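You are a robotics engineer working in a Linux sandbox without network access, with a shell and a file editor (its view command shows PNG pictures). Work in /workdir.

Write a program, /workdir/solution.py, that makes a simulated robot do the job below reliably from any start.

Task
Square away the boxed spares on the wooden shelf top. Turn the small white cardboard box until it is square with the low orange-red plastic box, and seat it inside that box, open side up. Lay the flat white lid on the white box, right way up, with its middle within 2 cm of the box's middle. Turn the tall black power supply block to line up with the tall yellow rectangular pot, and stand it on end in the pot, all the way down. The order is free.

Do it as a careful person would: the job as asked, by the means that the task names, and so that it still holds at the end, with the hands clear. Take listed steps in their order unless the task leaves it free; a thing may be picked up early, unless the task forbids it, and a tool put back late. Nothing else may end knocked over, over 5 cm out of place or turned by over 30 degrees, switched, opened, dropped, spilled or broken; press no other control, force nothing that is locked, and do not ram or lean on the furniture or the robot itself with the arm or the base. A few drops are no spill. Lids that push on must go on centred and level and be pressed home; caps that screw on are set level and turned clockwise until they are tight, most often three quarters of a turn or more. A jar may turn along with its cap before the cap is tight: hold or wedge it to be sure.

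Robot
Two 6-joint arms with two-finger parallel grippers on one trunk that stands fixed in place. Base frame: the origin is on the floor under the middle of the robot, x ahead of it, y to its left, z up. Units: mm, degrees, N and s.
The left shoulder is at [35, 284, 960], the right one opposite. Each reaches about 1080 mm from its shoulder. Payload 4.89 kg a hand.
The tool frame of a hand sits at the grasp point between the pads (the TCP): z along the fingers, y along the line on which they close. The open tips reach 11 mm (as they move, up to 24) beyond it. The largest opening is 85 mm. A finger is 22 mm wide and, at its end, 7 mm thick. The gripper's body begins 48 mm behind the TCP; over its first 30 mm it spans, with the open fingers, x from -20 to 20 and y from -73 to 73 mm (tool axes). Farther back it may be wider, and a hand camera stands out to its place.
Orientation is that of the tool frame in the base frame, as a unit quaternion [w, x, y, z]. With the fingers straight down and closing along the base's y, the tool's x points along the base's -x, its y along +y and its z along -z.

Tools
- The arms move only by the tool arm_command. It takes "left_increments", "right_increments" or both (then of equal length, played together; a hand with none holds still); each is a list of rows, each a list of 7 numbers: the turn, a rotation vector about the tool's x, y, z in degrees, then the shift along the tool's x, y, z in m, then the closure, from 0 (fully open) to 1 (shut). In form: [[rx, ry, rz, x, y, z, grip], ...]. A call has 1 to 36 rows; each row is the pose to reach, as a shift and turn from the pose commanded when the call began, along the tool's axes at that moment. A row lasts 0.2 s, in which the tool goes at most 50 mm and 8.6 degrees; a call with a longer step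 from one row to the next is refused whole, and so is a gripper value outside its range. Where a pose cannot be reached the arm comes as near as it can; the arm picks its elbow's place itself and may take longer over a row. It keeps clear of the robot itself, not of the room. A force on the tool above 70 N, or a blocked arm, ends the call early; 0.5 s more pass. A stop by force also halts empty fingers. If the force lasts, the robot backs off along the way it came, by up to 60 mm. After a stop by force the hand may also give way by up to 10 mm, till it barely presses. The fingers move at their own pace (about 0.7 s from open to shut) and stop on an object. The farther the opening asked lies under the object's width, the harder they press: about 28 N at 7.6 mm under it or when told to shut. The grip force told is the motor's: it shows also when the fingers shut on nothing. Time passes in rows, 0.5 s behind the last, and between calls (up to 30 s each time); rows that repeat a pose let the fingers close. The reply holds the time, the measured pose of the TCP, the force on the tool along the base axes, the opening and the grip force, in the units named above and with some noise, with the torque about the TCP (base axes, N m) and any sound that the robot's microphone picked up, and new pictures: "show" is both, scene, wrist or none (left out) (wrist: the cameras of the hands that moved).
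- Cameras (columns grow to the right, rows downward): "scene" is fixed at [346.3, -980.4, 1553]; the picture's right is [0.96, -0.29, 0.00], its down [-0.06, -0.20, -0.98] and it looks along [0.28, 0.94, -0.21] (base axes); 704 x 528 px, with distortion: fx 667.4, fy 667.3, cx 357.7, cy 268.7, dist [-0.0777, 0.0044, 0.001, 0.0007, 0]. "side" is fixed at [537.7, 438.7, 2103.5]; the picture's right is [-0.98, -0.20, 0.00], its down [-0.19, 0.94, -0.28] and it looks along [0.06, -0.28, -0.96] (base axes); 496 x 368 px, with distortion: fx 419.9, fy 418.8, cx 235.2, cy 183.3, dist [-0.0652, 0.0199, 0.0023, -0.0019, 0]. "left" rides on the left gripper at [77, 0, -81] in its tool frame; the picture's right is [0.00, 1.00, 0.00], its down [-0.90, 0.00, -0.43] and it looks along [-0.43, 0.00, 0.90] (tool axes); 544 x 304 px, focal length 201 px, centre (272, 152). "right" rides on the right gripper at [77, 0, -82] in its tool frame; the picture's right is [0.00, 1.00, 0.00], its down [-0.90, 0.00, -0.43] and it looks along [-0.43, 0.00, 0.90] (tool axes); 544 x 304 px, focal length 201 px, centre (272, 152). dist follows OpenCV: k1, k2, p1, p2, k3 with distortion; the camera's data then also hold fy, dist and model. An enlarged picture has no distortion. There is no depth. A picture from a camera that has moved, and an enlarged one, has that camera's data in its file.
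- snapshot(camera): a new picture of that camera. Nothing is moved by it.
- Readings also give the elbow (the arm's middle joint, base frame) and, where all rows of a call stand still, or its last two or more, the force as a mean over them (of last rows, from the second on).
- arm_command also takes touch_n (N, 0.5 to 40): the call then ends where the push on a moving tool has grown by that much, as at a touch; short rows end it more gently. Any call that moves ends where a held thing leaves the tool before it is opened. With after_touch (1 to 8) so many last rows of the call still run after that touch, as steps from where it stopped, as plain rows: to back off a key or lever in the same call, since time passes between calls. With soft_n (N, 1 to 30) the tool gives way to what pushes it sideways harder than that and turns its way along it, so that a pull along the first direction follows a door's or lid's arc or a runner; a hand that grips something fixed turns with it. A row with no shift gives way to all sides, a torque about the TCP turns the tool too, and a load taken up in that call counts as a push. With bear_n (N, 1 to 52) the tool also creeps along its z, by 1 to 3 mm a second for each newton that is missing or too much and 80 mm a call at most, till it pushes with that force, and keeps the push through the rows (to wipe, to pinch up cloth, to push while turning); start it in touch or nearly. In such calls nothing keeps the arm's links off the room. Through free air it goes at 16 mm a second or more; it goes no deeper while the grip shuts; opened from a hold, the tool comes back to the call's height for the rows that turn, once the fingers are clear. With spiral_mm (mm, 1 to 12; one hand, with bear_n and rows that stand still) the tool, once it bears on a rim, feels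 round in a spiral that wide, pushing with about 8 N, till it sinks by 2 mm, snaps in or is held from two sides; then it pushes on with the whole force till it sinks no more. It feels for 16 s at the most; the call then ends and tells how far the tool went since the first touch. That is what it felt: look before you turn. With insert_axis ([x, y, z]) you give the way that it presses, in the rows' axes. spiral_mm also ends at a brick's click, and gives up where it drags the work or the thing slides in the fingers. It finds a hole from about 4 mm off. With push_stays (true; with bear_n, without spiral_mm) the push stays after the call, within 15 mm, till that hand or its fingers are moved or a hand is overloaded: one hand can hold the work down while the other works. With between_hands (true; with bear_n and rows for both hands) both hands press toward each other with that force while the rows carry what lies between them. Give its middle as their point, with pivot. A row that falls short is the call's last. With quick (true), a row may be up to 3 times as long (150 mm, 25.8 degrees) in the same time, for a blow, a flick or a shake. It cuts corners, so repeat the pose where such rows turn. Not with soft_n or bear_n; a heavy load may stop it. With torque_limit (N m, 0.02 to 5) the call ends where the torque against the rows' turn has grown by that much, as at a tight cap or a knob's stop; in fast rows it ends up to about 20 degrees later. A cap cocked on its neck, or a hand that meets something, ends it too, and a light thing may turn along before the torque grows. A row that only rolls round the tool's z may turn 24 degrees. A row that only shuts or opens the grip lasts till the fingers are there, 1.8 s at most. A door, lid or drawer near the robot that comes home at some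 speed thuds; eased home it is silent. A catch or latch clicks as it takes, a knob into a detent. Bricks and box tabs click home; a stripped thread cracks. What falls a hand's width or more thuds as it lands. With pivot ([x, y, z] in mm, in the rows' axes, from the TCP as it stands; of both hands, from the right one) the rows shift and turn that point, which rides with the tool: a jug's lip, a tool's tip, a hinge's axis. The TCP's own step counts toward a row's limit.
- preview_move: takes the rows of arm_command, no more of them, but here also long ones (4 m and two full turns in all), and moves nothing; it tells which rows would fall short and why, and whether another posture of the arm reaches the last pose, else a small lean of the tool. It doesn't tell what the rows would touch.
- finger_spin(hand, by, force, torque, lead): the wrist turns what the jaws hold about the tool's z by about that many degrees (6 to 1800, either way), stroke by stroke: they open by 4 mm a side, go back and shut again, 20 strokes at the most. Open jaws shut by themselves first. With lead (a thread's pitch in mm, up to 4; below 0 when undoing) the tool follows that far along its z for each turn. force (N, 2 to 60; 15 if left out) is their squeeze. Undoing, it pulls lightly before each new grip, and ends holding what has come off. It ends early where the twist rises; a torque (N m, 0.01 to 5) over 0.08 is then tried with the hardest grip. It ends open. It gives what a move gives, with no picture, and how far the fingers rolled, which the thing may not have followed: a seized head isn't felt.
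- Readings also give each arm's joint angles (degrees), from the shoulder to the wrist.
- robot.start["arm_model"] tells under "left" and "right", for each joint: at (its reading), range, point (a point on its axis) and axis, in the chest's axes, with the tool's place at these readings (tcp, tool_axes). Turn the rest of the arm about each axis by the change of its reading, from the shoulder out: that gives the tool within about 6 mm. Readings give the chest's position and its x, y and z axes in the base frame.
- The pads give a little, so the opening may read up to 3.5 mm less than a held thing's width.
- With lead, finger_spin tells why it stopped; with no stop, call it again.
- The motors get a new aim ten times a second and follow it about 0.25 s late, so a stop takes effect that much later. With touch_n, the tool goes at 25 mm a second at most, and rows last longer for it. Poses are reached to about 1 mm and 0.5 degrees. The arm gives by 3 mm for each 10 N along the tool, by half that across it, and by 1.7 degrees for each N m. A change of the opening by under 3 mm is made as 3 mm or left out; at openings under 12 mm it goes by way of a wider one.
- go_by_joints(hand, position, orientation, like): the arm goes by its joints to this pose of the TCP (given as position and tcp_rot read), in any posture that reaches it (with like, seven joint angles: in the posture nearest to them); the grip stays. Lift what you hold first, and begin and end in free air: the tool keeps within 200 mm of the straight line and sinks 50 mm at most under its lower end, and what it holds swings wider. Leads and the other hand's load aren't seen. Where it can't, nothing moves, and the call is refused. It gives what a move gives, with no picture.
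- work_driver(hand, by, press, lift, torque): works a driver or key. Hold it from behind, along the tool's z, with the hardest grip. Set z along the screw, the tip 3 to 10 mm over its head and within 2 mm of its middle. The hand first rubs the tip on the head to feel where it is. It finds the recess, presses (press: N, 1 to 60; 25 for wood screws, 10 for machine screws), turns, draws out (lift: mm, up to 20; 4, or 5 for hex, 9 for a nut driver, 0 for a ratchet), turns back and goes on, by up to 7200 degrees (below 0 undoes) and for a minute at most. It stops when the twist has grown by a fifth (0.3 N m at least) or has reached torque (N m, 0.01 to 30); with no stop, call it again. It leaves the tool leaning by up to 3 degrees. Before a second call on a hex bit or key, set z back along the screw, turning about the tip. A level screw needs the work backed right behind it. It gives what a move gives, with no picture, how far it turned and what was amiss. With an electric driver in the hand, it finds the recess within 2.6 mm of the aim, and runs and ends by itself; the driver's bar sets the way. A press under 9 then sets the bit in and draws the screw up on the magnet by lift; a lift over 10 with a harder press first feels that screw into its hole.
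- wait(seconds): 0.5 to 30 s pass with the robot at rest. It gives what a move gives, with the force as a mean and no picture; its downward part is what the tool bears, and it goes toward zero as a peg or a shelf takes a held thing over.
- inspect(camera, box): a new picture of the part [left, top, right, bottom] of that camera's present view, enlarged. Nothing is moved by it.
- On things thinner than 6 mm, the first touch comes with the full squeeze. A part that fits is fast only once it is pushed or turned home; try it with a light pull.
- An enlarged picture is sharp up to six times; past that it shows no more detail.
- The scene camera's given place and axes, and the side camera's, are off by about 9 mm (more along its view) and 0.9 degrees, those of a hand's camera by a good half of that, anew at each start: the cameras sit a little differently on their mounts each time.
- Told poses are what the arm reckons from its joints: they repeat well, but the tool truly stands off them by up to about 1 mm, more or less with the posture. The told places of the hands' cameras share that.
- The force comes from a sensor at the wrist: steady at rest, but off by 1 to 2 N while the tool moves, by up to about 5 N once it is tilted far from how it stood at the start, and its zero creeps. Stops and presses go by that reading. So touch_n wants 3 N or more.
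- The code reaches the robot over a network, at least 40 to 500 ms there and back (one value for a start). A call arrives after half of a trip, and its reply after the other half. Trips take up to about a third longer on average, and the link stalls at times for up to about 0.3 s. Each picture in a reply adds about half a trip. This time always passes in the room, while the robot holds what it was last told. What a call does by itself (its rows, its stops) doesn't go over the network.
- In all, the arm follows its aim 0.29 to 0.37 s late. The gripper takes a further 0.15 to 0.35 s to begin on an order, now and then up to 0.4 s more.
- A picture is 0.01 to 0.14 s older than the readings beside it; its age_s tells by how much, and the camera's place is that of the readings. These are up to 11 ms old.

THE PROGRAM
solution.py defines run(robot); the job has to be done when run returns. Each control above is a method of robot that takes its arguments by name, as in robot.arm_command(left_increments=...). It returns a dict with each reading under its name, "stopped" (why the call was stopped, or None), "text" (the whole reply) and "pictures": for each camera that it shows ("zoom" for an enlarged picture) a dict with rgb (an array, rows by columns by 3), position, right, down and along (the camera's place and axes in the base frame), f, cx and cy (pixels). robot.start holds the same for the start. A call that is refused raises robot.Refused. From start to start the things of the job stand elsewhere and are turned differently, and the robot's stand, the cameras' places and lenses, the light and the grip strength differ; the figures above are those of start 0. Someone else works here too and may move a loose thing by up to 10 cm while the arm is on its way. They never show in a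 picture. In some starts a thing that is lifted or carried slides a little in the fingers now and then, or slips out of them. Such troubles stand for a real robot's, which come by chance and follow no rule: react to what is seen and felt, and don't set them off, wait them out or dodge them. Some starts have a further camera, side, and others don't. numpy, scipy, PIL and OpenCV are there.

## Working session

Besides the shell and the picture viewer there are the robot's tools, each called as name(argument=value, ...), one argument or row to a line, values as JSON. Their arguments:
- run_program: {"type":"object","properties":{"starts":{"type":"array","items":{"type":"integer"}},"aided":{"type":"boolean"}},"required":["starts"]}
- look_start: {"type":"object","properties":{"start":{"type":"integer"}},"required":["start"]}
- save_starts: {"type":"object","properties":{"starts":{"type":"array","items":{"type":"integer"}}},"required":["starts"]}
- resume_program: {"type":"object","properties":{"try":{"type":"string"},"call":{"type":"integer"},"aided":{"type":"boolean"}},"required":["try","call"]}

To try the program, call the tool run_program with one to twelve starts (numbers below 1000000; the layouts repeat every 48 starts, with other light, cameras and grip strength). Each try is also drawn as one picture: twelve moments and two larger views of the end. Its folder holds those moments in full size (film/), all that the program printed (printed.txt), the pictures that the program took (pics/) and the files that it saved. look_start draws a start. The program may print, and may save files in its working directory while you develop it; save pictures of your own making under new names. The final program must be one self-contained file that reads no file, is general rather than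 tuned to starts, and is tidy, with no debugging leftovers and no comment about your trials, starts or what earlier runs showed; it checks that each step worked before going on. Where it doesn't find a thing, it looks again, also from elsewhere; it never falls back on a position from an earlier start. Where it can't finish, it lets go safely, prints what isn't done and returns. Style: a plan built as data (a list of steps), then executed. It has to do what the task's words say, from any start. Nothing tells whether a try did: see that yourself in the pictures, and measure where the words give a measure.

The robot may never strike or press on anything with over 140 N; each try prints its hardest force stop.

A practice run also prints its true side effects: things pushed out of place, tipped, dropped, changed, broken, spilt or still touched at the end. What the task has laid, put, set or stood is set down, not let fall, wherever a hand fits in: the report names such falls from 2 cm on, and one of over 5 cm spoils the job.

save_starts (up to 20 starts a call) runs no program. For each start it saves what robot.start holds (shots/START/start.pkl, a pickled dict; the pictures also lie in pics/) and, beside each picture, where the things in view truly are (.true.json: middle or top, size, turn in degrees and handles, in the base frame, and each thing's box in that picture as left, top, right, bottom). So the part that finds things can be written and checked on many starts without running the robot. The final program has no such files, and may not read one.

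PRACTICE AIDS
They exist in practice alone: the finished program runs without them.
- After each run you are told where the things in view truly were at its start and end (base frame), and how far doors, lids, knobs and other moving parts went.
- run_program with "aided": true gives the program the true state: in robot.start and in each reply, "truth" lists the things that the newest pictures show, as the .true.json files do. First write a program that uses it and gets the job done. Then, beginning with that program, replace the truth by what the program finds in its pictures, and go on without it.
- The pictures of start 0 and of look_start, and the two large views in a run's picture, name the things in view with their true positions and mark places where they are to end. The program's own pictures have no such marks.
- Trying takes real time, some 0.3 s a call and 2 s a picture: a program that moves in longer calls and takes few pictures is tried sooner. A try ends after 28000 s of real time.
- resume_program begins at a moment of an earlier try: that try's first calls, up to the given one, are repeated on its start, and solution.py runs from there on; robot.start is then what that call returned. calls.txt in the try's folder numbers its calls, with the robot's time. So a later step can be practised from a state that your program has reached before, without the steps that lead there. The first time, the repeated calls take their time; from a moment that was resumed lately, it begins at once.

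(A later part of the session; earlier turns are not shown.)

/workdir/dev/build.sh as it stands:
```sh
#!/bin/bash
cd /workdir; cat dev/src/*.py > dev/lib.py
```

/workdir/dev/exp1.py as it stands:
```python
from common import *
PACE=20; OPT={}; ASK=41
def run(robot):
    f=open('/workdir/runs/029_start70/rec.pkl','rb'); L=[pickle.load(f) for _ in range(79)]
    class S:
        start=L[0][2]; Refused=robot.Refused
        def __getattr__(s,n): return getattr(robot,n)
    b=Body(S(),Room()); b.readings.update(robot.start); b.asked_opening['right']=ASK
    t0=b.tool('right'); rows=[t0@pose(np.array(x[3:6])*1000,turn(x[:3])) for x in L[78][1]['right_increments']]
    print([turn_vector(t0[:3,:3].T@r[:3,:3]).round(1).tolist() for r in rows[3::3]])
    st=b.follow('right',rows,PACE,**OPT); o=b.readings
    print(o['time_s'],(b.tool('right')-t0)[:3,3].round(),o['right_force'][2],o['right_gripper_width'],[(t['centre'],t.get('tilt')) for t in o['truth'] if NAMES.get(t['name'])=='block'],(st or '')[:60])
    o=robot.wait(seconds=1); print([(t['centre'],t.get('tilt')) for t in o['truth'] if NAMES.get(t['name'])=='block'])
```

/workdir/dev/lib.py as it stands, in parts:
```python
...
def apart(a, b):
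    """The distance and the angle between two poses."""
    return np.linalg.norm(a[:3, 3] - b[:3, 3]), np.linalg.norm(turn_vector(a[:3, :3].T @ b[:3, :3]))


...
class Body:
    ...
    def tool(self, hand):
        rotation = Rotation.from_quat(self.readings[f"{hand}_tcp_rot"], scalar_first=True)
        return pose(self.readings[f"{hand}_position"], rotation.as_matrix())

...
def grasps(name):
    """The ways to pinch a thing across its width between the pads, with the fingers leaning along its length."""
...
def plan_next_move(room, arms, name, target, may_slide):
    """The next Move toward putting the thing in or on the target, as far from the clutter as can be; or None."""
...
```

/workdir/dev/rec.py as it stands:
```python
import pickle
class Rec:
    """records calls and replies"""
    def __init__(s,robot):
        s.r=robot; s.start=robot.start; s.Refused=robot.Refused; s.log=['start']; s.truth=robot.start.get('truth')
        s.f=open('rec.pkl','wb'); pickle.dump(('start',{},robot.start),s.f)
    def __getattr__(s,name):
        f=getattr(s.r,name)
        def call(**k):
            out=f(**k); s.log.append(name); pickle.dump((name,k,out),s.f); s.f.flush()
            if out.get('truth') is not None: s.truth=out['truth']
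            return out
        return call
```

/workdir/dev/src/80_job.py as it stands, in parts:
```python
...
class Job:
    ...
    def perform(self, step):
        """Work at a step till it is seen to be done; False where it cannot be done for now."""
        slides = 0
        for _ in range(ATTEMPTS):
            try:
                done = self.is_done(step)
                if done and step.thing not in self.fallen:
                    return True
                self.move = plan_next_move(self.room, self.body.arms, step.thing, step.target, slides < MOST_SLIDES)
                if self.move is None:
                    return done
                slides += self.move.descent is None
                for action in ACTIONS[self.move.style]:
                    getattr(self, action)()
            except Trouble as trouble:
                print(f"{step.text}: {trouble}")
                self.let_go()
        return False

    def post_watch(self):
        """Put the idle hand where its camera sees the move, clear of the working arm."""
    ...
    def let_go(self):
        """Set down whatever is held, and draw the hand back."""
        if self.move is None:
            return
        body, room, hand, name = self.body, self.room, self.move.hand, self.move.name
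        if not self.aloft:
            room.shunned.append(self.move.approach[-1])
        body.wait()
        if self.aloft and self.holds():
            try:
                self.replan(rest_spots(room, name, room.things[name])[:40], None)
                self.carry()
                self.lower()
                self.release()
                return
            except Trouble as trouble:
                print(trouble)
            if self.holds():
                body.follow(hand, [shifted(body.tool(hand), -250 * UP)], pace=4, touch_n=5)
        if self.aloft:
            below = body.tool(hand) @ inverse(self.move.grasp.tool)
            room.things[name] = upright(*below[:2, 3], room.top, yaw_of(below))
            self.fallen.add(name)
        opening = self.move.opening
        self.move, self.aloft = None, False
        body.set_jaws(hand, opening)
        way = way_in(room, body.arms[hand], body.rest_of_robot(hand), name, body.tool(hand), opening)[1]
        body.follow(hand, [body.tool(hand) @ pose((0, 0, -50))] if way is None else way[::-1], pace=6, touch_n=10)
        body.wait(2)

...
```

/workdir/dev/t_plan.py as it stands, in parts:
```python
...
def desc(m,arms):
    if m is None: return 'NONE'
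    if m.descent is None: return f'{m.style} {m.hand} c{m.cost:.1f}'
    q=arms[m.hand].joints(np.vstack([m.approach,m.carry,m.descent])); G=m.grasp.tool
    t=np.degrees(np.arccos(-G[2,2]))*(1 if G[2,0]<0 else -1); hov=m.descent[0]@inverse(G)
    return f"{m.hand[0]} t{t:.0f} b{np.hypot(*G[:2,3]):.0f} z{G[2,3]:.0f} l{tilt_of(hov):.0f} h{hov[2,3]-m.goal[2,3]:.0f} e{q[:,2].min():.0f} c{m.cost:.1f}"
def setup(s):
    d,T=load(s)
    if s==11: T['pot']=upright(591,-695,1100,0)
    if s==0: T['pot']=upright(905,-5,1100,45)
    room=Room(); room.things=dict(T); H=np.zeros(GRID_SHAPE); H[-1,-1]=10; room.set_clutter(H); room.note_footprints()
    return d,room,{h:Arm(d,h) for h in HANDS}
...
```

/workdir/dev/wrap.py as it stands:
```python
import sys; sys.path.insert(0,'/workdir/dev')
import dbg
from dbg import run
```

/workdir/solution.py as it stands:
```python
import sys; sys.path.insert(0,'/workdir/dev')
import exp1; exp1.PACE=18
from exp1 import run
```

resume_program(
  try="029_start70",
  call=77,
  aided=true,
)

```text
start 70: the program ran to its end; ended at 146 s after 2 calls; force stops 0; side effects: power supply is still touched; picture: runs/031_start70/film.png
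truly, at the start (base frame, mm): small box middle [718.0, 172.0, 1142.0], turned -46.0 degrees; orange case top [671.0, -40.0, 1104.0], turned -24.0 degrees; small box lid middle [611.0, 325.0, 1105.0], turned 15.0 degrees; spare power supply middle [783.0, -123.0, 1197.0], turned 132.0 degrees; yellow case top [874.0, 32.0, 1104.0], turned -45.0 degrees; plastic box middle [671.0, -40.0, 1127.0], turned -24.0 degrees; insulating tape middle [754.0, -89.0, 909.0], turned -45.0 degrees
truly, at the end (base frame, mm): small box middle [718.0, 172.0, 1142.0], turned -46.0 degrees; orange case top [671.0, -40.0, 1104.0], turned -24.0 degrees; small box lid middle [611.0, 325.0, 1105.0], turned 15.0 degrees; spare power supply middle [814.0, -70.0, 1356.0], turned 134.0 degrees; yellow case top [874.0, 32.0, 1104.0], turned -45.0 degrees; empty spool middle [888.0, 269.0, 1255.0], turned 155.0 degrees; storage pot middle [874.0, 32.0, 1165.0], turned -45.0 degrees; plastic box middle [671.0, -40.0, 1127.0], turned -24.0 degrees; empty spool middle [922.0, 269.0, 1193.0], turned 55.0 degrees; electronics case middle [1046.0, -15.0, 1130.0], turned 31.0 degrees; empty spool middle [917.0, 269.0, 1131.0], turned -25.0 degrees; empty spool middle [799.0, 445.0, 1199.0], turned -149.0 degrees
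[[-2.4, -0.5, -0.5], [-2.9, -0.5, -0.6], [-3.4, -0.5, -0.7]]
144.0 [ 30.  52. 137.] -6.2 50.0 [([814.0, -70.0, 1356.0], 1)] 
[([814.0, -70.0, 1356.0], 1)]
```

```bash
cd /workdir; sed -i 's/PACE=10/PACE=18/' solution.py
```

```text
(no output)
```

resume_program(
  try="029_start70",
  call=77,
  aided=true,
)

```text
start 70: the program ran to its end; ended at 144 s after 2 calls; force stops 0; side effects: power supply is still touched; picture: runs/032_start70/film.png
truly, at the start (base frame, mm): small box middle [718.0, 172.0, 1142.0], turned -46.0 degrees; orange case top [671.0, -40.0, 1104.0], turned -24.0 degrees; small box lid middle [611.0, 325.0, 1105.0], turned 15.0 degrees; spare power supply middle [783.0, -123.0, 1197.0], turned 132.0 degrees; yellow case top [874.0, 32.0, 1104.0], turned -45.0 degrees; plastic box middle [671.0, -40.0, 1127.0], turned -24.0 degrees; insulating tape middle [754.0, -89.0, 909.0], turned -45.0 degrees
truly, at the end (base frame, mm): small box middle [718.0, 172.0, 1142.0], turned -46.0 degrees; orange case top [671.0, -40.0, 1104.0], turned -24.0 degrees; small box lid middle [611.0, 325.0, 1105.0], turned 15.0 degrees; spare power supply middle [814.0, -71.0, 1352.0], turned 134.0 degrees; yellow case top [874.0, 32.0, 1104.0], turned -45.0 degrees; empty spool middle [888.0, 269.0, 1255.0], turned 155.0 degrees; storage pot middle [874.0, 32.0, 1165.0], turned -45.0 degrees; plastic box middle [671.0, -40.0, 1127.0], turned -24.0 degrees; empty spool middle [922.0, 269.0, 1193.0], turned 55.0 degrees; electronics case middle [1046.0, -15.0, 1130.0], turned 31.0 degrees; empty spool middle [917.0, 269.0, 1131.0], turned -25.0 degrees; empty spool middle [799.0, 445.0, 1199.0], turned -149.0 degrees
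[[-2.4, -0.5, -0.5], [-2.9, -0.5, -0.6], [-3.4, -0.5, -0.7]]
142.4 [ 30.  52. 137.] -6.9 50.0 [([814.0, -70.0, 1351.0], 0)] 
[([814.0, -71.0, 1352.0], 0)]
```

```bash
cd /workdir/dev; cp wrap.py ../solution.py; cat > t.py <<'E'
from t_plan import *
import lib
G=grasps('block')
for s in map(int,sys.argv[1:]):
    o=f'{s:2d}'
    for pen in (0,100):
        d,room,arms=setup(s); t0=time.time()
        saved=[g.cost for g in G]
        for g in G: g.cost+=pen*(np.hypot(*g.tool[:2,3])>5)
        o+=' ||'
        for i in range(3):
            m=plan_next_move(room,arms,'block','pot',True); o+=' '+desc(m,arms)
            if m is None or m.target: break
            o+=f' [{apart(room.things["block"],m.goal)[0]:.0f},{apart(room.things["block"],m.goal)[1]:.0f}]=>'; room.things['block']=m.goal
        for g,c in zip(G,saved): g.cost=c
    print(o,flush=True)
E
(python3 t.py $(seq 0 17) > /tmp/a.txt &  python3 t.py $(seq 18 35) > /tmp/b.txt; wait); cat /tmp/a.txt /tmp/b.txt | sed -E 's/ h[0-9]+//g; s/ z[0-9]+//g'
```

```text
 0 || l t45 b0 l0 e33 c1.4 [40,40]=> r t65 b26 l6 e22 c10.6 || l t35 b0 l0 e31 c1.1 [40,40]=> r t85 b20 l0 e36 c105.9
 1 || l t45 b0 l0 e25 c4.1 [40,60]=> r t85 b20 l0 e46 c5.9 || l t45 b0 l0 e25 c4.1 [40,60]=> r t85 b20 l0 e46 c105.9
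 2 || l t60 b18 l0 e42 c4.2 [0,20]=> r t45 b0 l6 e17 c7.4 || l t60 b18 l0 e42 c104.5 [89,20]=> r t45 b0 l6 e21 c7.0
 3 || r t85 b20 l0 e34 c7.4 || r t85 b20 l0 e34 c107.4
 4 || r t85 b20 l0 e22 c7.5 || r t85 b20 l0 e22 c107.5
 5 || r t85 b20 l0 e34 c5.8 || r t85 b20 l0 e34 c105.8
 6 || r t85 b20 l0 e34 c6.2 || r t85 b20 l0 e34 c106.2
 7 || l t60 b18 l0 e34 c4.5 [0,60]=> r t85 b20 l0 e46 c5.9 || l t60 b18 l0 e34 c104.5 [0,60]=> r t85 b20 l0 e46 c105.9
 8 || swivel right c5.8 [0,30]=> r t65 b26 l6 e23 c11.5 || swivel right c5.8 [0,30]=> r t65 b26 l6 e23 c111.5
 9 || r t80 b22 l0 e32 c6.6 || r t80 b22 l0 e32 c106.6
10 || r t60 b18 l0 e41 c5.5 || r t45 b0 l6 e22 c5.7
11 || r t25 b0 l0 e38 c2.0 || r t25 b0 l0 e38 c2.0
12 || r t30 b0 l0 e37 c1.9 || r t30 b0 l0 e37 c1.9
13 || r t85 b20 l0 e42 c5.9 || r t85 b20 l0 e42 c105.9
14 || l t70 b24 l6 e25 c9.2 || l t70 b24 l6 e25 c109.2
15 || r t25 b0 l0 e33 c0.8 [40,20]=> l t70 b24 l0 e37 c6.1 || r t25 b0 l0 e33 c0.8 [40,20]=> l t70 b24 l0 e37 c106.1
16 || r t80 b22 l0 e31 c6.2 || r t80 b22 l0 e31 c106.2
17 || r t75 b24 l0 e29 c7.1 || r t75 b24 l0 e29 c107.1
18 || r t60 b18 l0 e24 c15.4 || r t60 b18 l0 e24 c115.4
19 || r t85 b20 l0 e48 c5.9 || r t85 b20 l0 e48 c105.9
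20 || r t85 b20 l6 e29 c7.8 || r t85 b20 l6 e29 c107.8
21 || r t25 b0 l0 e36 c1.0 [0,80]=> l t65 b22 l0 e34 c6.0 || r t25 b0 l0 e36 c1.0 [40,80]=> l t65 b22 l0 e34 c106.0
22 || r t80 b22 l0 e40 c6.1 || r t80 b22 l0 e40 c106.1
23 || r t75 b24 l0 e29 c7.4 || r t75 b24 l0 e29 c107.4
24 || r t85 b20 l0 e22 c7.4 || r t85 b20 l0 e22 c107.4
25 || r t65 b26 l6 e23 c10.4 || r t65 b26 l6 e23 c110.4
26 || r t80 b22 l12 e28 c9.3 || r t80 b22 l12 e28 c109.3
27 || r t60 b18 l0 e33 c5.9 || r t60 b18 l0 e33 c105.9
28 || r t70 b24 l12 e25 c11.4 || r t70 b24 l12 e25 c111.4
29 || l t60 b18 l0 e48 c4.3 [40,40]=> r t85 b20 l0 e43 c5.9 || l t60 b18 l0 e48 c104.3 [40,40]=> r t85 b20 l0 e43 c105.9
30 || r t40 b0 l0 e33 c2.6 || r t40 b0 l0 e33 c2.6
31 || r t-15 b0 l0 e33 c1.8 || r t-15 b0 l0 e33 c1.8
32 || r t25 b0 l0 e38 c2.1 || r t25 b0 l0 e38 c2.1
33 || r t60 b28 l6 e26 c9.7 || r t60 b28 l6 e26 c109.7
34 || l t45 b0 l0 e23 c4.4 [291,60]=> r t70 b22 l6 e30 c8.3 || l t45 b0 l0 e20 c4.6 [0,20]=> r t85 b20 l0 e32 c106.3
35 || r t60 b28 l6 e26 c9.8 || r t60 b28 l6 e26 c109.8
```

```bash
cd /workdir/dev; python3 - <<'E'
def sub(f,a,b):
    s=open(f).read(); assert s.count(a)==1,(f,a,s.count(a)); open(f,'w').write(s.replace(a,b))
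sub('src/80_job.py','''                print(f"{step.text}: {trouble}")
                self.let_go()
''','''                print(f"{step.text}: {trouble}")
                if self.move is None:
                    break
                self.let_go()
''')
sub('src/80_job.py','''        if self.move is None:
            return
        body, room, hand''','''        body, room, hand''')
E
./build.sh; cat > ../solution.py <<'E'
import sys; sys.path.insert(0,'/workdir/dev')
import dbg
dbg.DROPS=('box',2,('box',),(10,90)); dbg.SEED=1
from dbg import run
E
```

```text
(no output)
```

run_program(
  starts=[0,1,9,12],
  aided=true,
)

```text
start 0: the program ran to its end; ended at 374 s after 344 calls; force stops 0; side effects: none; picture: runs/033_start0/film.png
truly, at the start (base frame, mm): small box middle [670.0, 294.0, 1142.0], turned -82.0 degrees; orange case top [737.0, 154.0, 1104.0], turned 50.0 degrees; small box lid middle [665.0, 497.0, 1105.0], turned 15.0 degrees; spare power supply middle [756.0, -70.0, 1197.0], turned -130.0 degrees
truly, at the end (base frame, mm): small box middle [648.0, 229.0, 1130.0], turned -109.0 degrees; orange case top [737.0, 154.0, 1104.0], turned 50.0 degrees; small box lid middle [665.0, 497.0, 1105.0], turned 15.0 degrees; spare power supply middle [756.0, -70.0, 1197.0], turned -130.0 degrees
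seat the white box in the orange-red box: dropped
seat the white box in the orange-red box: cannot find the white box
seat the white box in the orange-red box: cannot find the white box
seat the white box in the orange-red box: cannot find the white box
Not done: seat the white box in the orange-red box.

start 1: the program ran to its end; ended at 250 s after 167 calls; force stops 0; side effects: none; picture: runs/033_start1/film.png
truly, at the start (base frame, mm): small box middle [617.0, 187.0, 1142.0], turned -15.0 degrees; orange case top [735.0, 101.0, 1104.0], turned 64.0 degrees; small box lid middle [590.0, 379.0, 1105.0], turned 15.0 degrees; spare power supply middle [768.0, -134.0, 1197.0], turned -161.0 degrees; yellow case top [888.0, -28.0, 1104.0], turned 132.0 degrees
truly, at the end (base frame, mm): small box middle [735.0, 102.0, 1146.0], turned 64.0 degrees; orange case top [735.0, 101.0, 1104.0], turned 64.0 degrees; small box lid middle [590.0, 379.0, 1105.0], turned 15.0 degrees; spare power supply middle [768.0, -134.0, 1197.0], turned -161.0 degrees; yellow case top [888.0, -28.0, 1104.0], turned 132.0 degrees
seat the white box in the orange-red box: dropped
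seat the white box in the orange-red box: dropped

start 9: the program ran to its end; ended at 234 s after 167 calls; force stops 0; side effects: none; picture: runs/033_start9/film.png
truly, at the start (base frame, mm): small box middle [786.0, 146.0, 1142.0], turned 137.0 degrees; orange case top [684.0, -21.0, 1104.0], turned -8.0 degrees; small box lid middle [643.0, 332.0, 1105.0], turned 15.0 degrees; spare power supply middle [788.0, -131.0, 1197.0], turned 144.0 degrees; yellow case top [910.0, -3.0, 1104.0], turned -45.0 degrees; plastic box middle [684.0, -21.0, 1127.0], turned -8.0 degrees
truly, at the end (base frame, mm): small box middle [684.0, -20.0, 1146.0], turned 173.0 degrees; orange case top [684.0, -20.0, 1104.0], turned -7.0 degrees; small box lid middle [643.0, 332.0, 1105.0], turned 15.0 degrees; spare power supply middle [788.0, -131.0, 1197.0], turned 144.0 degrees; yellow case top [910.0, -3.0, 1104.0], turned -45.0 degrees
seat the white box in the orange-red box: dropped
seat the white box in the orange-red box: dropped

start 12: the program ran to its end; ended at 248 s after 131 calls; force stops 0; side effects: none; picture: runs/033_start12/film.png
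truly, at the start (base frame, mm): small box middle [513.0, -318.0, 1142.0], turned -108.0 degrees; orange case top [565.0, -531.0, 1104.0], turned -14.0 degrees; small box lid middle [690.0, -182.0, 1105.0], turned -30.0 degrees; spare power supply middle [419.0, -715.0, 1197.0], turned -18.0 degrees; yellow case top [546.0, -675.0, 1104.0], turned -6.0 degrees; plastic box middle [565.0, -531.0, 1127.0], turned -14.0 degrees
truly, at the end (base frame, mm): small box middle [565.0, -531.0, 1146.0], turned 165.0 degrees; orange case top [565.0, -531.0, 1104.0], turned -14.0 degrees; small box lid middle [690.0, -182.0, 1105.0], turned -30.0 degrees; spare power supply middle [419.0, -715.0, 1197.0], turned -18.0 degrees; yellow case top [546.0, -675.0, 1104.0], turned -6.0 degrees; plastic box middle [565.0, -531.0, 1127.0], turned -14.0 degrees; storage pot middle [546.0, -675.0, 1165.0], turned -6.0 degrees
seat the white box in the orange-red box: dropped
seat the white box in the orange-red box: dropped
```

```bash
cd /workdir && cat solution.py && ls dev dev/src && wc -l dev/lib.py && df -h . | tail -1 && ls runs | tail -5
```

```text
import sys; sys.path.insert(0,'/workdir/dev')
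import dbg
dbg.DROPS=('box',2,('box',),(10,90)); dbg.SEED=1
from dbg import run
dev:
__pycache__
brief.sh
build.sh
common.py
dbg.py
exp1.py
fallback1.py
lib.py
m1.png
m2.png
mont.py
rec.py
replay.py
src
src_bak1
summ.py
surv.py
t.png
t.py
t2.png
t_acc.py
t_cl.py
t_col.py
t_col2.py
t_det.py
t_ev.py
t_face.py
t_face2.py
t_flip.py
t_ik.py
t_ik2.py
t_ov.py
t_plan.py
t_shape.py
t_slip.py
t_turn.py
t_view.py
tile.py
wrap.py

dev/src:
00_head.py
05_things.py
10_geom.py
20_arm.py
30_room.py
40_motion.py
45_views.py
50_view.py
55_fit.py
57_clutter.py
60_plan.py
70_eyes.py
80_job.py
1973 dev/lib.py
/dev/vda        252G   13G   69G  16% /
032_start70
033_start0
033_start1
033_start12
033_start9
```

```bash
cd /workdir && sed -n 1,520p dev/lib.py
```

```text
"""Square away the boxed spares: block into the pot, white box into the red box, lid on top.

Lengths are in mm and angles in degrees. A pose is a 4x4 matrix in the base frame. A thing's frame
lies in the middle of its underside, with x along its longer level side and z up.
"""
import copy
import functools
import itertools
from dataclasses import dataclass, field, replace

import cv2
import numpy as np
from scipy import ndimage
from scipy.linalg import block_diag
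from scipy.spatial import ConvexHull
from scipy.spatial.distance import cdist
from scipy.spatial.transform import Rotation, Slerp

HANDS = ("left", "right")
UP = np.array([0.0, 0.0, 1.0])


@dataclass(frozen=True)
class Kind:
    """What a thing looks like. levels gives its outline as (height, inset) pairs, corner its upright edges' radius."""
    name: str
    size: tuple
    colour: str
    levels: tuple
    corner: float = 0.0
    floor: float = 0.0


KINDS = {
    "tray": Kind("orange-red box", (130, 90, 55), "red", ((0, 3), (3.5, 0), (54.5, 0), (55, 0.5)), corner=10, floor=4),
    "pot": Kind("yellow pot", (120, 100, 130), "yellow", ((0, 4), (4.5, 0), (129.5, 0), (130, 0.5)), corner=10, floor=4),
    "block": Kind("power supply", (90, 50, 195), "black",
                  ((0, 4), (1.2, 1.2), (4, 0), (191, 0), (193.8, 1.2), (195, 4)), corner=4),
    "box": Kind("white box", (108, 60, 85), "white", ((0, 0), (85, 0))),
    "lid": Kind("white lid", (108, 60, 11), "white", ((9, 0), (11, 0))),
}
FLANGE = 2.5
PLUG_INSET = 3.7
UPTURNED_LID = replace(KINDS["lid"], levels=((0, 0), (FLANGE, 0), (11, PLUG_INSET)))
SHELF_HEIGHT = 1100.0
FULL_OPENING = 85.0


# ---------------------------------------------------------------- geometry

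def pose(position=(0, 0, 0), rotation=None):
    matrix = np.eye(4)
    matrix[:3, 3] = position
    if rotation is not None:
        matrix[:3, :3] = rotation
    return matrix


def turn(vector):
    """The rotation matrix of a rotation vector in degrees."""
    return Rotation.from_rotvec(np.asarray(vector, float), degrees=True).as_matrix()


def turn_vector(rotation):
    return Rotation.from_matrix(rotation).as_rotvec(degrees=True)


def upright(x, y, z, yaw):
    return pose((x, y, z), turn(UP * yaw))


def shifted(frame, shift):
    return pose(shift) @ frame


def inverse(frame):
    return pose(-frame[:3, :3].T @ frame[:3, 3], frame[:3, :3].T)


def place(frame, points):
    return np.asarray(points, float) @ frame[:3, :3].T + frame[:3, 3]


def yaw_of(frame):
    return np.degrees(np.arctan2(frame[1, 0], frame[0, 0]))


def tilt_of(frame):
    return np.degrees(np.arccos(np.clip(frame[2, 2], -1, 1)))


def wrap(angle, period=360):
    return (angle + period / 2) % period - period / 2


def apart(a, b):
    """The distance and the angle between two poses."""
    return np.linalg.norm(a[:3, 3] - b[:3, 3]), np.linalg.norm(turn_vector(a[:3, :3].T @ b[:3, :3]))


def line(a, b, step=20.0, step_turn=5.0):
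    """Poses along the straight way from a to b, both included."""
    distance, angle = apart(a, b)
    share = np.linspace(0, 1, 1 + max(1, int(np.ceil(max(distance / step, angle / step_turn)))))[:, None]
    poses = np.tile(np.eye(4), (len(share), 1, 1))
    poses[:, :3, :3] = a[:3, :3] @ turn(share * turn_vector(a[:3, :3].T @ b[:3, :3]))
    poses[:, :3, 3] = a[:3, 3] + share * (b[:3, 3] - a[:3, 3])
    return poses


def tool_pose(position, heading, tilt):
    """A tool with level jaws whose fingers lean by tilt from straight down toward heading."""
    return pose(position, turn(UP * heading) @ turn((0, 180 - tilt, 0)))


def box_distance(points, frame, size):
    """The distance of points from a box that stands on frame; below 0 inside it."""
    half = np.asarray(size) / 2
    excess = np.abs((points - frame[:3, 3]) @ frame[:3, :3] - UP * half) - half
    return np.linalg.norm(np.maximum(excess, 0), axis=-1) + np.minimum(excess.max(axis=-1), 0)


def dot(a, b):
    return (a * b).sum(axis=-1)


def soft(value, low, high):
    """0 at low, 1 at high and in proportion between them."""
    return np.clip((value - low) / (high - low), 0, 1)


# ---------------------------------------------------------------- the arms

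MOVING_JOINTS = [0, 1, 3, 4, 5, 6]
JOINT_MARGINS = np.array([5, 5, 14, 5, 5, 6])
WRIST_BEND_LIMIT = 72


def tip_reach(opening):
    """How far the finger tips reach beyond the TCP at this opening."""
    return np.sqrt(57.2 ** 2 - (opening / 2 - 5.1) ** 2) - 32.3


def hand_spheres(opening):
    """Spheres (x, y, z, radius) round the fingers and round the rest of the hand, in the tool frame."""
    tip, half = tip_reach(opening), opening / 2
    fingers = [(x, side * (half + out), tip - back, radius)
               for side in (-1, 1) for x in (-6, 6)
               for out, back, radius in ((4, 5, 5), (6, 16, 7), (7, 29, 8))]
    knuckles = [(x, side * y, z, 12) for side in (-1, 1) for x in (-8, 8)
                for y, z in ((half + 17, tip - 49), (half / 2 + 39, -60), (half / 2 + 33, -75), (35, -82),
                             (28, -62))]
    body = [(-8, 0, -61, 13), (8, 0, -61, 13), (0, 0, -105, 42), (0, 0, -135, 42), (0, 0, -170, 42),
            (-42, 0, -87, 19), (83, 0, -93, 20), (55, 0, -106, 12)]
    return np.array(fingers, float), np.array(knuckles + body, float)


class Arm:
    """Kinematics of one arm, elbow up, from the model that the robot gives."""

    def __init__(self, start, hand):
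        model = start["arm_model"][hand]
        chest = pose(start["chest position"], np.array(start["chest axes"]).T)
        self.at = np.array(model["at"])[MOVING_JOINTS]
        limits = np.array(model["range"])[MOVING_JOINTS]
        self.low, self.high = limits[:, 0] + JOINT_MARGINS, limits[:, 1] - JOINT_MARGINS
        self.points = place(chest, model["point"])[MOVING_JOINTS]
        axes = np.array(model["axis"])[MOVING_JOINTS] @ chest[:3, :3].T
        self.axes = axes / np.linalg.norm(axes, axis=1, keepdims=True)
        tool_axes = Rotation.from_matrix(np.array(model["tool_axes"]).T).as_matrix()
        self.tool = chest @ pose(model["tcp"], tool_axes)

        self.base, shoulder, elbow, wrist, bend = self.points[:5]
        normal, tool_z = self.axes[1], self.tool[:3, 2]
        self.hand_length = (self.tool[:3, 3] - bend) @ tool_z
        centre = self.tool[:3, 3] - self.hand_length * tool_z
        self.offset = (centre - self.base) @ normal
        self.wrist_length = np.linalg.norm(centre - bend)
        self.upper = np.linalg.norm(np.cross(elbow - shoulder, normal))
        self.fore = np.linalg.norm(np.cross(wrist - elbow, normal))
        senses = [UP, normal, normal, normal, centre - bend, tool_z]
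        self.signs = np.sign(dot(self.axes, np.array(senses)))
        self.zero = self._angles(self.tool[None])[0]

        inboard = (wrist - elbow) @ normal * normal
        self.links = [(1, shoulder, elbow - (elbow - shoulder) @ normal * normal, 60, 3),
                      (1, shoulder + (elbow - shoulder) @ normal * normal, elbow, 62, 7),
                      (2, elbow + inboard, wrist, 50, 9), (3, wrist, bend, 48, 3),
                      (4, bend, centre, 48, 3), (4, centre - 15 * tool_z, centre + 45 * tool_z, 46, 2)]

    def _angles(self, tools):
        """The turn of each joint, about its geometric sense, for tool poses; NaN where out of reach."""
        tool_x, tool_z = tools[:, :3, 0], tools[:, :3, 2]
        centre = tools[:, :3, 3] - self.hand_length * tool_z - self.base
        with np.errstate(invalid="ignore", divide="ignore"):
            swing = np.arctan2(centre[:, 1], centre[:, 0]) - np.arcsin(self.offset / np.hypot(*centre.T[:2]))
            outward = np.stack([np.cos(swing), np.sin(swing), 0 * swing], axis=1)
            normal = np.cross(UP, outward)
            link = np.cross(tool_z, normal)
            link /= np.linalg.norm(link, axis=1, keepdims=True)
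            wrist = centre - self.wrist_length * link
            out, up = dot(wrist, outward), wrist[:, 2]
            elbow = np.arccos((out ** 2 + up ** 2 - self.upper ** 2 - self.fore ** 2) / (2 * self.upper * self.fore))
            shoulder = np.arctan2(out, up) - np.arctan2(self.fore * np.sin(elbow),
                                                        self.upper + self.fore * np.cos(elbow))
            pitch = np.arctan2(dot(link, outward), link[:, 2]) - shoulder - elbow
            bend = np.arcsin(dot(tool_z, normal))
            roll = np.arctan2(dot(np.cross(tool_x, link), tool_z), -dot(tool_x, link))
        return np.degrees(np.stack([swing, shoulder, elbow, pitch, bend, roll], axis=1))

    def joints(self, tools):
        """Joint angles for tool poses; NaN in the rows that the arm cannot take."""
        angles = self._angles(np.reshape(tools, (-1, 4, 4)))
        middle = (self.low + self.high) / 2
        joints = middle + wrap(self.at + self.signs * (angles - self.zero) - middle)
        joints[~(self.play(joints) > 0).all(axis=1)] = np.nan
        return joints

    def play(self, joints):
        """How far each joint is from its limit. Bent to one side, the wrist brings the open fingers to the forearm."""
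        play = np.minimum(joints - self.low, self.high - joints)
        pitch, bend, roll = joints[:, 3], joints[:, 4] - 90, joints[:, 5]
        fingers_clear = 50 + 0.47 * np.maximum(0, abs(wrap(roll - 60, 180)) - 18) - 0.18 * np.maximum(0, 60 - pitch)
        play[:, 4] = np.minimum(WRIST_BEND_LIMIT - abs(bend), fingers_clear - bend)
        return play

    def frames(self, joints):
        """How each link is displaced from the model's posture, for rows of joint angles."""
        joints = np.atleast_2d(joints)
        total, frames = np.eye(4), []
        for point, axis, change in zip(self.points, self.axes, (joints - self.at).T):
            step = np.tile(np.eye(4), (len(joints), 1, 1))
            step[:, :3, :3] = turn(change[:, None] * axis)
            step[:, :3, 3] = point - step[:, :3, :3] @ point
            total = total @ step
            frames.append(total)
        return frames

    def tools(self, joints):
        return self.frames(joints)[-1] @ self.tool

    def link_spheres(self, joints):
        """Spheres (posture, sphere, xyzr) round the arm's links."""
        frames = self.frames(joints)
        return np.concatenate([carried(frames[link], np.c_[np.linspace(a, b, count), np.full(count, radius)])
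                               for link, a, b, radius, count in self.links], axis=1)


def carried(frames, spheres):
    """Spheres given in a frame's own axes, at each of the frames."""
    centres = spheres[:, :3] @ frames[:, :3, :3].transpose(0, 2, 1) + frames[:, None, :3, 3]
    return np.concatenate([centres, np.broadcast_to(spheres[:, 3:], centres.shape[:2] + (1,))], axis=2)


# ---------------------------------------------------------------- what is in the way

CLUTTER_HEIGHT = 205
LOST_MARGINS = (200, 200, 10)
CELL = 10.0
GRID_ORIGIN = np.array([100.0, -1200.0])
GRID_SHAPE = (130, 240)
MAST = np.array([(-20, 0, z, 50) for z in range(900, 1750, 70)], float)


@functools.cache
def skin(name):
    """Points (as spheres of no size) all over a thing's box."""
    length, width, height = KINDS[name].size
    grid = itertools.product(np.linspace(-length / 2, length / 2, 5), np.linspace(-width / 2, width / 2, 3),
                             np.linspace(0, height, 2 + height // 45))
    return np.array([(*point, 0) for point in grid])


class Room:
    """The shelf top, the things of the job and the clutter, as the robot believes them to be."""

    def __init__(self):
        self.top = SHELF_HEIGHT
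        self.things = {}
        self.shelf = None
        self.lost = set()
        self.lid_upturned = False
        self.clutter = None
        self.clutter_allowance = 0
        self.shunned = []

    def with_thing(self, name, frame):
        """The room as it would be with that thing at frame."""
        room = copy.copy(self)
        room.things = {**self.things, name: frame}
        return room

    def upturned(self, name):
        return name == "lid" and self.lid_upturned

    def known(self, *but):
        """The poses of the things that are not lost."""
        return {name: frame for name, frame in self.things.items() if name not in (*self.lost, *but)}

    def note_footprints(self):
        """Count the ground under the things that stand on the shelf as part of it."""
        corners = [place(frame, skin(name)[:, :3])[:, :2] for name, frame in self.known().items()
                   if frame[2, 3] < self.top + 3]
        self.shelf = ConvexHull(np.vstack(corners + ([self.shelf.points[self.shelf.vertices]] if self.shelf else [])))

    def shelf_margins(self, points):
        """How far points lie within the part of the shelf on which things have stood."""
        return -(points[..., :2] @ self.shelf.equations[:, :2].T + self.shelf.equations[:, 2]).max(axis=-1)

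    def set_clutter(self, heights):
        """Take a grid of heights over the shelf top as the clutter."""
        levels = (np.arange(45) + 0.5) * CELL
        self.clutter = ndimage.distance_transform_edt(levels > heights[..., None], sampling=CELL) - CELL / 2

    def clutter_gaps(self, spheres):
        if self.clutter is None:
            return spheres[..., 2] - self.top - CLUTTER_HEIGHT - spheres[..., 3]
        index = (spheres[..., :3] - [*GRID_ORIGIN, self.top + CELL / 2]) / CELL
        distance = ndimage.map_coordinates(self.clutter, np.moveaxis(index, -1, 0), order=1, mode="nearest")
        return distance + self.clutter_allowance - spheres[..., 3]

    def thing_gaps(self, spheres, skip=()):
        gaps = np.full(spheres.shape[:-1], np.inf)
        for name, frame in self.things.items():
            if name not in skip:
                size = np.add(KINDS[name].size, LOST_MARGINS if name in self.lost else 0)
                gaps = np.minimum(gaps, box_distance(spheres[..., :3], frame, size) - spheres[..., 3])
        return gaps

    def top_gaps(self, spheres):
        return spheres[..., 2] - self.top - spheres[..., 3]

    def gaps(self, spheres, skip=()):
        return np.minimum.reduce([self.thing_gaps(spheres, skip), self.top_gaps(spheres), self.clutter_gaps(spheres)])

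    def standing_room(self, name, frames):
        """For each of a thing's poses, its gap to the other things and the clutter."""
        load = carried(np.asarray(frames), skin(name))
        return np.minimum(self.thing_gaps(load, [name]), self.clutter_gaps(load)).min(axis=1)

    def arm_gaps(self, arm, joints, skip=()):
        """For each posture, the gap between the room and those links that reach out over the shelf."""
        links = arm.link_spheres(joints)
        reaching = np.linalg.norm(links[..., :2] - arm.base[:2], axis=-1) > 300
        return np.where(reaching, self.gaps(links, skip), np.inf).min(axis=1)


def whole_arm(arm, joints, opening=FULL_OPENING):
    """Spheres (posture, sphere, xyzr) round the links, the hand and the fingers."""
    hand = carried(arm.tools(joints), np.vstack(hand_spheres(opening)))
    return np.concatenate([arm.link_spheres(joints), hand], axis=1)


def sphere_gaps(spheres, others):
    """For each posture, the least gap between its spheres and a fixed set of others."""
    flat = spheres.reshape(-1, 4)
    gaps = cdist(flat[:, :3], others[:, :3]) - flat[:, 3:] - others[:, 3]
    return gaps.reshape(len(spheres), -1).min(axis=1)


def free_gaps(room, arm, joints, others):
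    """For each posture of an arm with an empty hand, its gap to the room and to the rest of the robot."""
    links = arm.link_spheres(joints)
    hand = carried(arm.tools(joints), np.vstack(hand_spheres(FULL_OPENING)))
    own = np.linalg.norm(hand[:, :, None, :3] - links[:, None, :15, :3], axis=-1) \
        - hand[:, :, None, 3] - links[:, None, :15, 3]
    return np.minimum.reduce([room.arm_gaps(arm, joints), room.gaps(hand).min(axis=1), own.min(axis=(1, 2)),
                              sphere_gaps(np.concatenate([links, hand], axis=1), others) - 10])


def joint_line(a, b, step=3.0):
    return np.linspace(a, b, 2 + int(np.abs(b - a).max() / step))


def free_path(room, arm, start, goal, others, margin=30):
    """Postures that take an empty hand from start to goal clear of everything, or None."""
    ends = free_gaps(room, arm, np.array([start, goal]), others)

    def clear(path):
        travelled = np.r_[0, np.cumsum(np.linalg.norm(np.diff(arm.tools(path)[:, :3, 3], axis=0), axis=1))]
        needed = np.minimum.reduce([ends[0] - 2 + 0.15 * travelled, ends[1] - 2 + 0.15 * (travelled[-1] - travelled),
                                    np.full(len(path), margin)])
        return (free_gaps(room, arm, path, others) >= needed).all()

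    def length(stops):
        return np.abs(np.diff(stops, axis=0)).max(axis=1).sum()

    if clear(joint_line(start, goal)):
        return joint_line(start, goal)
    random = np.random.default_rng(0)
    routes = []
    for _ in range(250):
        fold = np.array([random.normal(0, 12), -random.uniform(0, 45), random.normal(5, 20), random.normal(0, 20), 0, 0])
        shares = [(random.uniform(0, 1),), (0, 1), (0, random.uniform(0.5, 1))][random.integers(3)]
        vias = [np.clip(start + share * (goal - start) + fold, arm.low, arm.high) for share in shares]
        routes.append([start, *vias, goal])
    for stops in sorted(routes, key=length):
        path = np.vstack([joint_line(a, b) for a, b in zip(stops, stops[1:])])
        if clear(path):
            return path
    return None


# ---------------------------------------------------------------- moving

class Trouble(Exception):
    """A step did not go as planned; the state has to be looked at anew."""


class Body:
    """The robot's controls, in terms of poses in the base frame."""

    def __init__(self, robot, room):
        self.robot, self.room = robot, room
        self.arms = {hand: Arm(robot.start, hand) for hand in HANDS}
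        self.readings = dict(robot.start)
        self.asked_opening = dict.fromkeys(HANDS, FULL_OPENING)

    def tool(self, hand):
        rotation = Rotation.from_quat(self.readings[f"{hand}_tcp_rot"], scalar_first=True)
        return pose(self.readings[f"{hand}_position"], rotation.as_matrix())

    def joints(self, hand):
        return np.array(self.readings[f"{hand}_joint angles"])[MOVING_JOINTS]

    def opening(self, hand):
        return self.readings[f"{hand}_gripper_width"]

    def spheres(self, hand):
        return whole_arm(self.arms[hand], self.joints(hand), self.opening(hand))[0]

    def rest_of_robot(self, hand):
        return np.vstack([self.spheres(other_hand(hand)), MAST])

    def command(self, hand, poses, **options):
        """Play one call's rows; returns why it was stopped, or None."""
        back = inverse(self.tool(hand))
        grip = float(np.clip(1 - self.asked_opening[hand] / FULL_OPENING, 0, 1))
        rows = [[*turn_vector(step[:3, :3]).tolist(), *(step[:3, 3] / 1000).tolist(), grip] for step in back @ poses]
        try:
            reply = self.robot.arm_command(**{f"{hand}_increments": rows}, **options)
        except self.robot.Refused as refusal:
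            raise Trouble(f"a move of the {hand} hand was refused: {refusal}") from refusal
        self.readings.update(reply)
        return reply["stopped"]

    def follow(self, hand, poses, pace=40.0, **options):
        """Go through poses at up to pace mm a row, easing in and out; returns why it was stopped, or None."""
        rows = paced([self.tool(hand), *poses], pace)
        for first in range(0, len(rows), 36):
            stopped = self.command(hand, rows[first:first + 36], **options)
            if stopped:
                return stopped
        return None

    def go(self, hand, poses, pace=40.0, **options):
        """Follow poses through free air to their end, or raise Trouble."""
        stopped = self.follow(hand, poses, pace, **options)
        distance, angle = apart(self.tool(hand), poses[-1])
        if stopped or distance > 8 or angle > 3:
            raise Trouble(f"the {hand} hand did not get there: {stopped or 'it fell short'}")

    def travel(self, hand, goal):
        """Take an empty hand to the posture goal."""
        arm, start = self.arms[hand], self.joints(hand)
        if np.abs(goal - start).max() < 0.3:
            return
        path = free_path(self.room, arm, start, goal, self.rest_of_robot(hand))
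        if path is None:
            raise Trouble(f"no free way for the {hand} hand")
        self.go(hand, arm.tools(path[1:]))

    def set_jaws(self, hand, opening):
        self.asked_opening[hand] = opening
        self.command(hand, self.tool(hand)[None])

    def park(self, hand):
        self.travel(hand, parking(self.arms[hand]))

    def wait(self, seconds=0.5):
        self.readings.update(self.robot.wait(seconds=seconds))


def other_hand(hand):
    return HANDS[1 - HANDS.index(hand)]


def paced(poses, pace):
    """Resample a path into rows that speed up to pace mm (or a sixth as many degrees) and slow down again."""
    poses = np.array(poses)
    spans = [max(distance, 6 * angle, 1e-6) for distance, angle in map(apart, poses, poses[1:])]
    marks = np.r_[0, np.cumsum(spans)]
    for count in itertools.count(1):
        steps = np.minimum(1, np.minimum(np.arange(1, count + 1), np.arange(count, 0, -1)) / 3) * pace
        if steps.sum() >= marks[-1]:
            break
    at = np.minimum(np.cumsum(steps) * marks[-1] / steps.sum(), marks[-1])
    rows = np.tile(np.eye(4), (count, 1, 1))
    rows[:, :3, :3] = Slerp(marks, Rotation.from_matrix(poses[:, :3, :3]))(at).as_matrix()
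    rows[:, :3, 3] = np.stack([np.interp(at, marks, poses[:, axis, 3]) for axis in range(3)], axis=1)
    return rows


# ---------------------------------------------------------------- where to look from

AIM_ABOVE_AXIS = 9
HAND_CAMERA = pose((77, 0, -81), turn((0, -25.5, 0)) @ turn(UP * 90))


def parking(arm):
    """A posture with the hand drawn in, out of the other arm's way."""
    side = np.sign(arm.base[1])
    return arm.joints(tool_pose(arm.base + (270, side * 60, 470), side * 15, 0))[0]


def viewpoint(room, arm, target, others, wish, present, screens=MAST):
    """The free posture whose camera looks at target most nearly as wished, or None.

    wish holds the distance, the lean of the view from straight down, its bearing from the line between
    the arm's base and the target, and the camera's roll. The view is to pass the spheres in screens.
```

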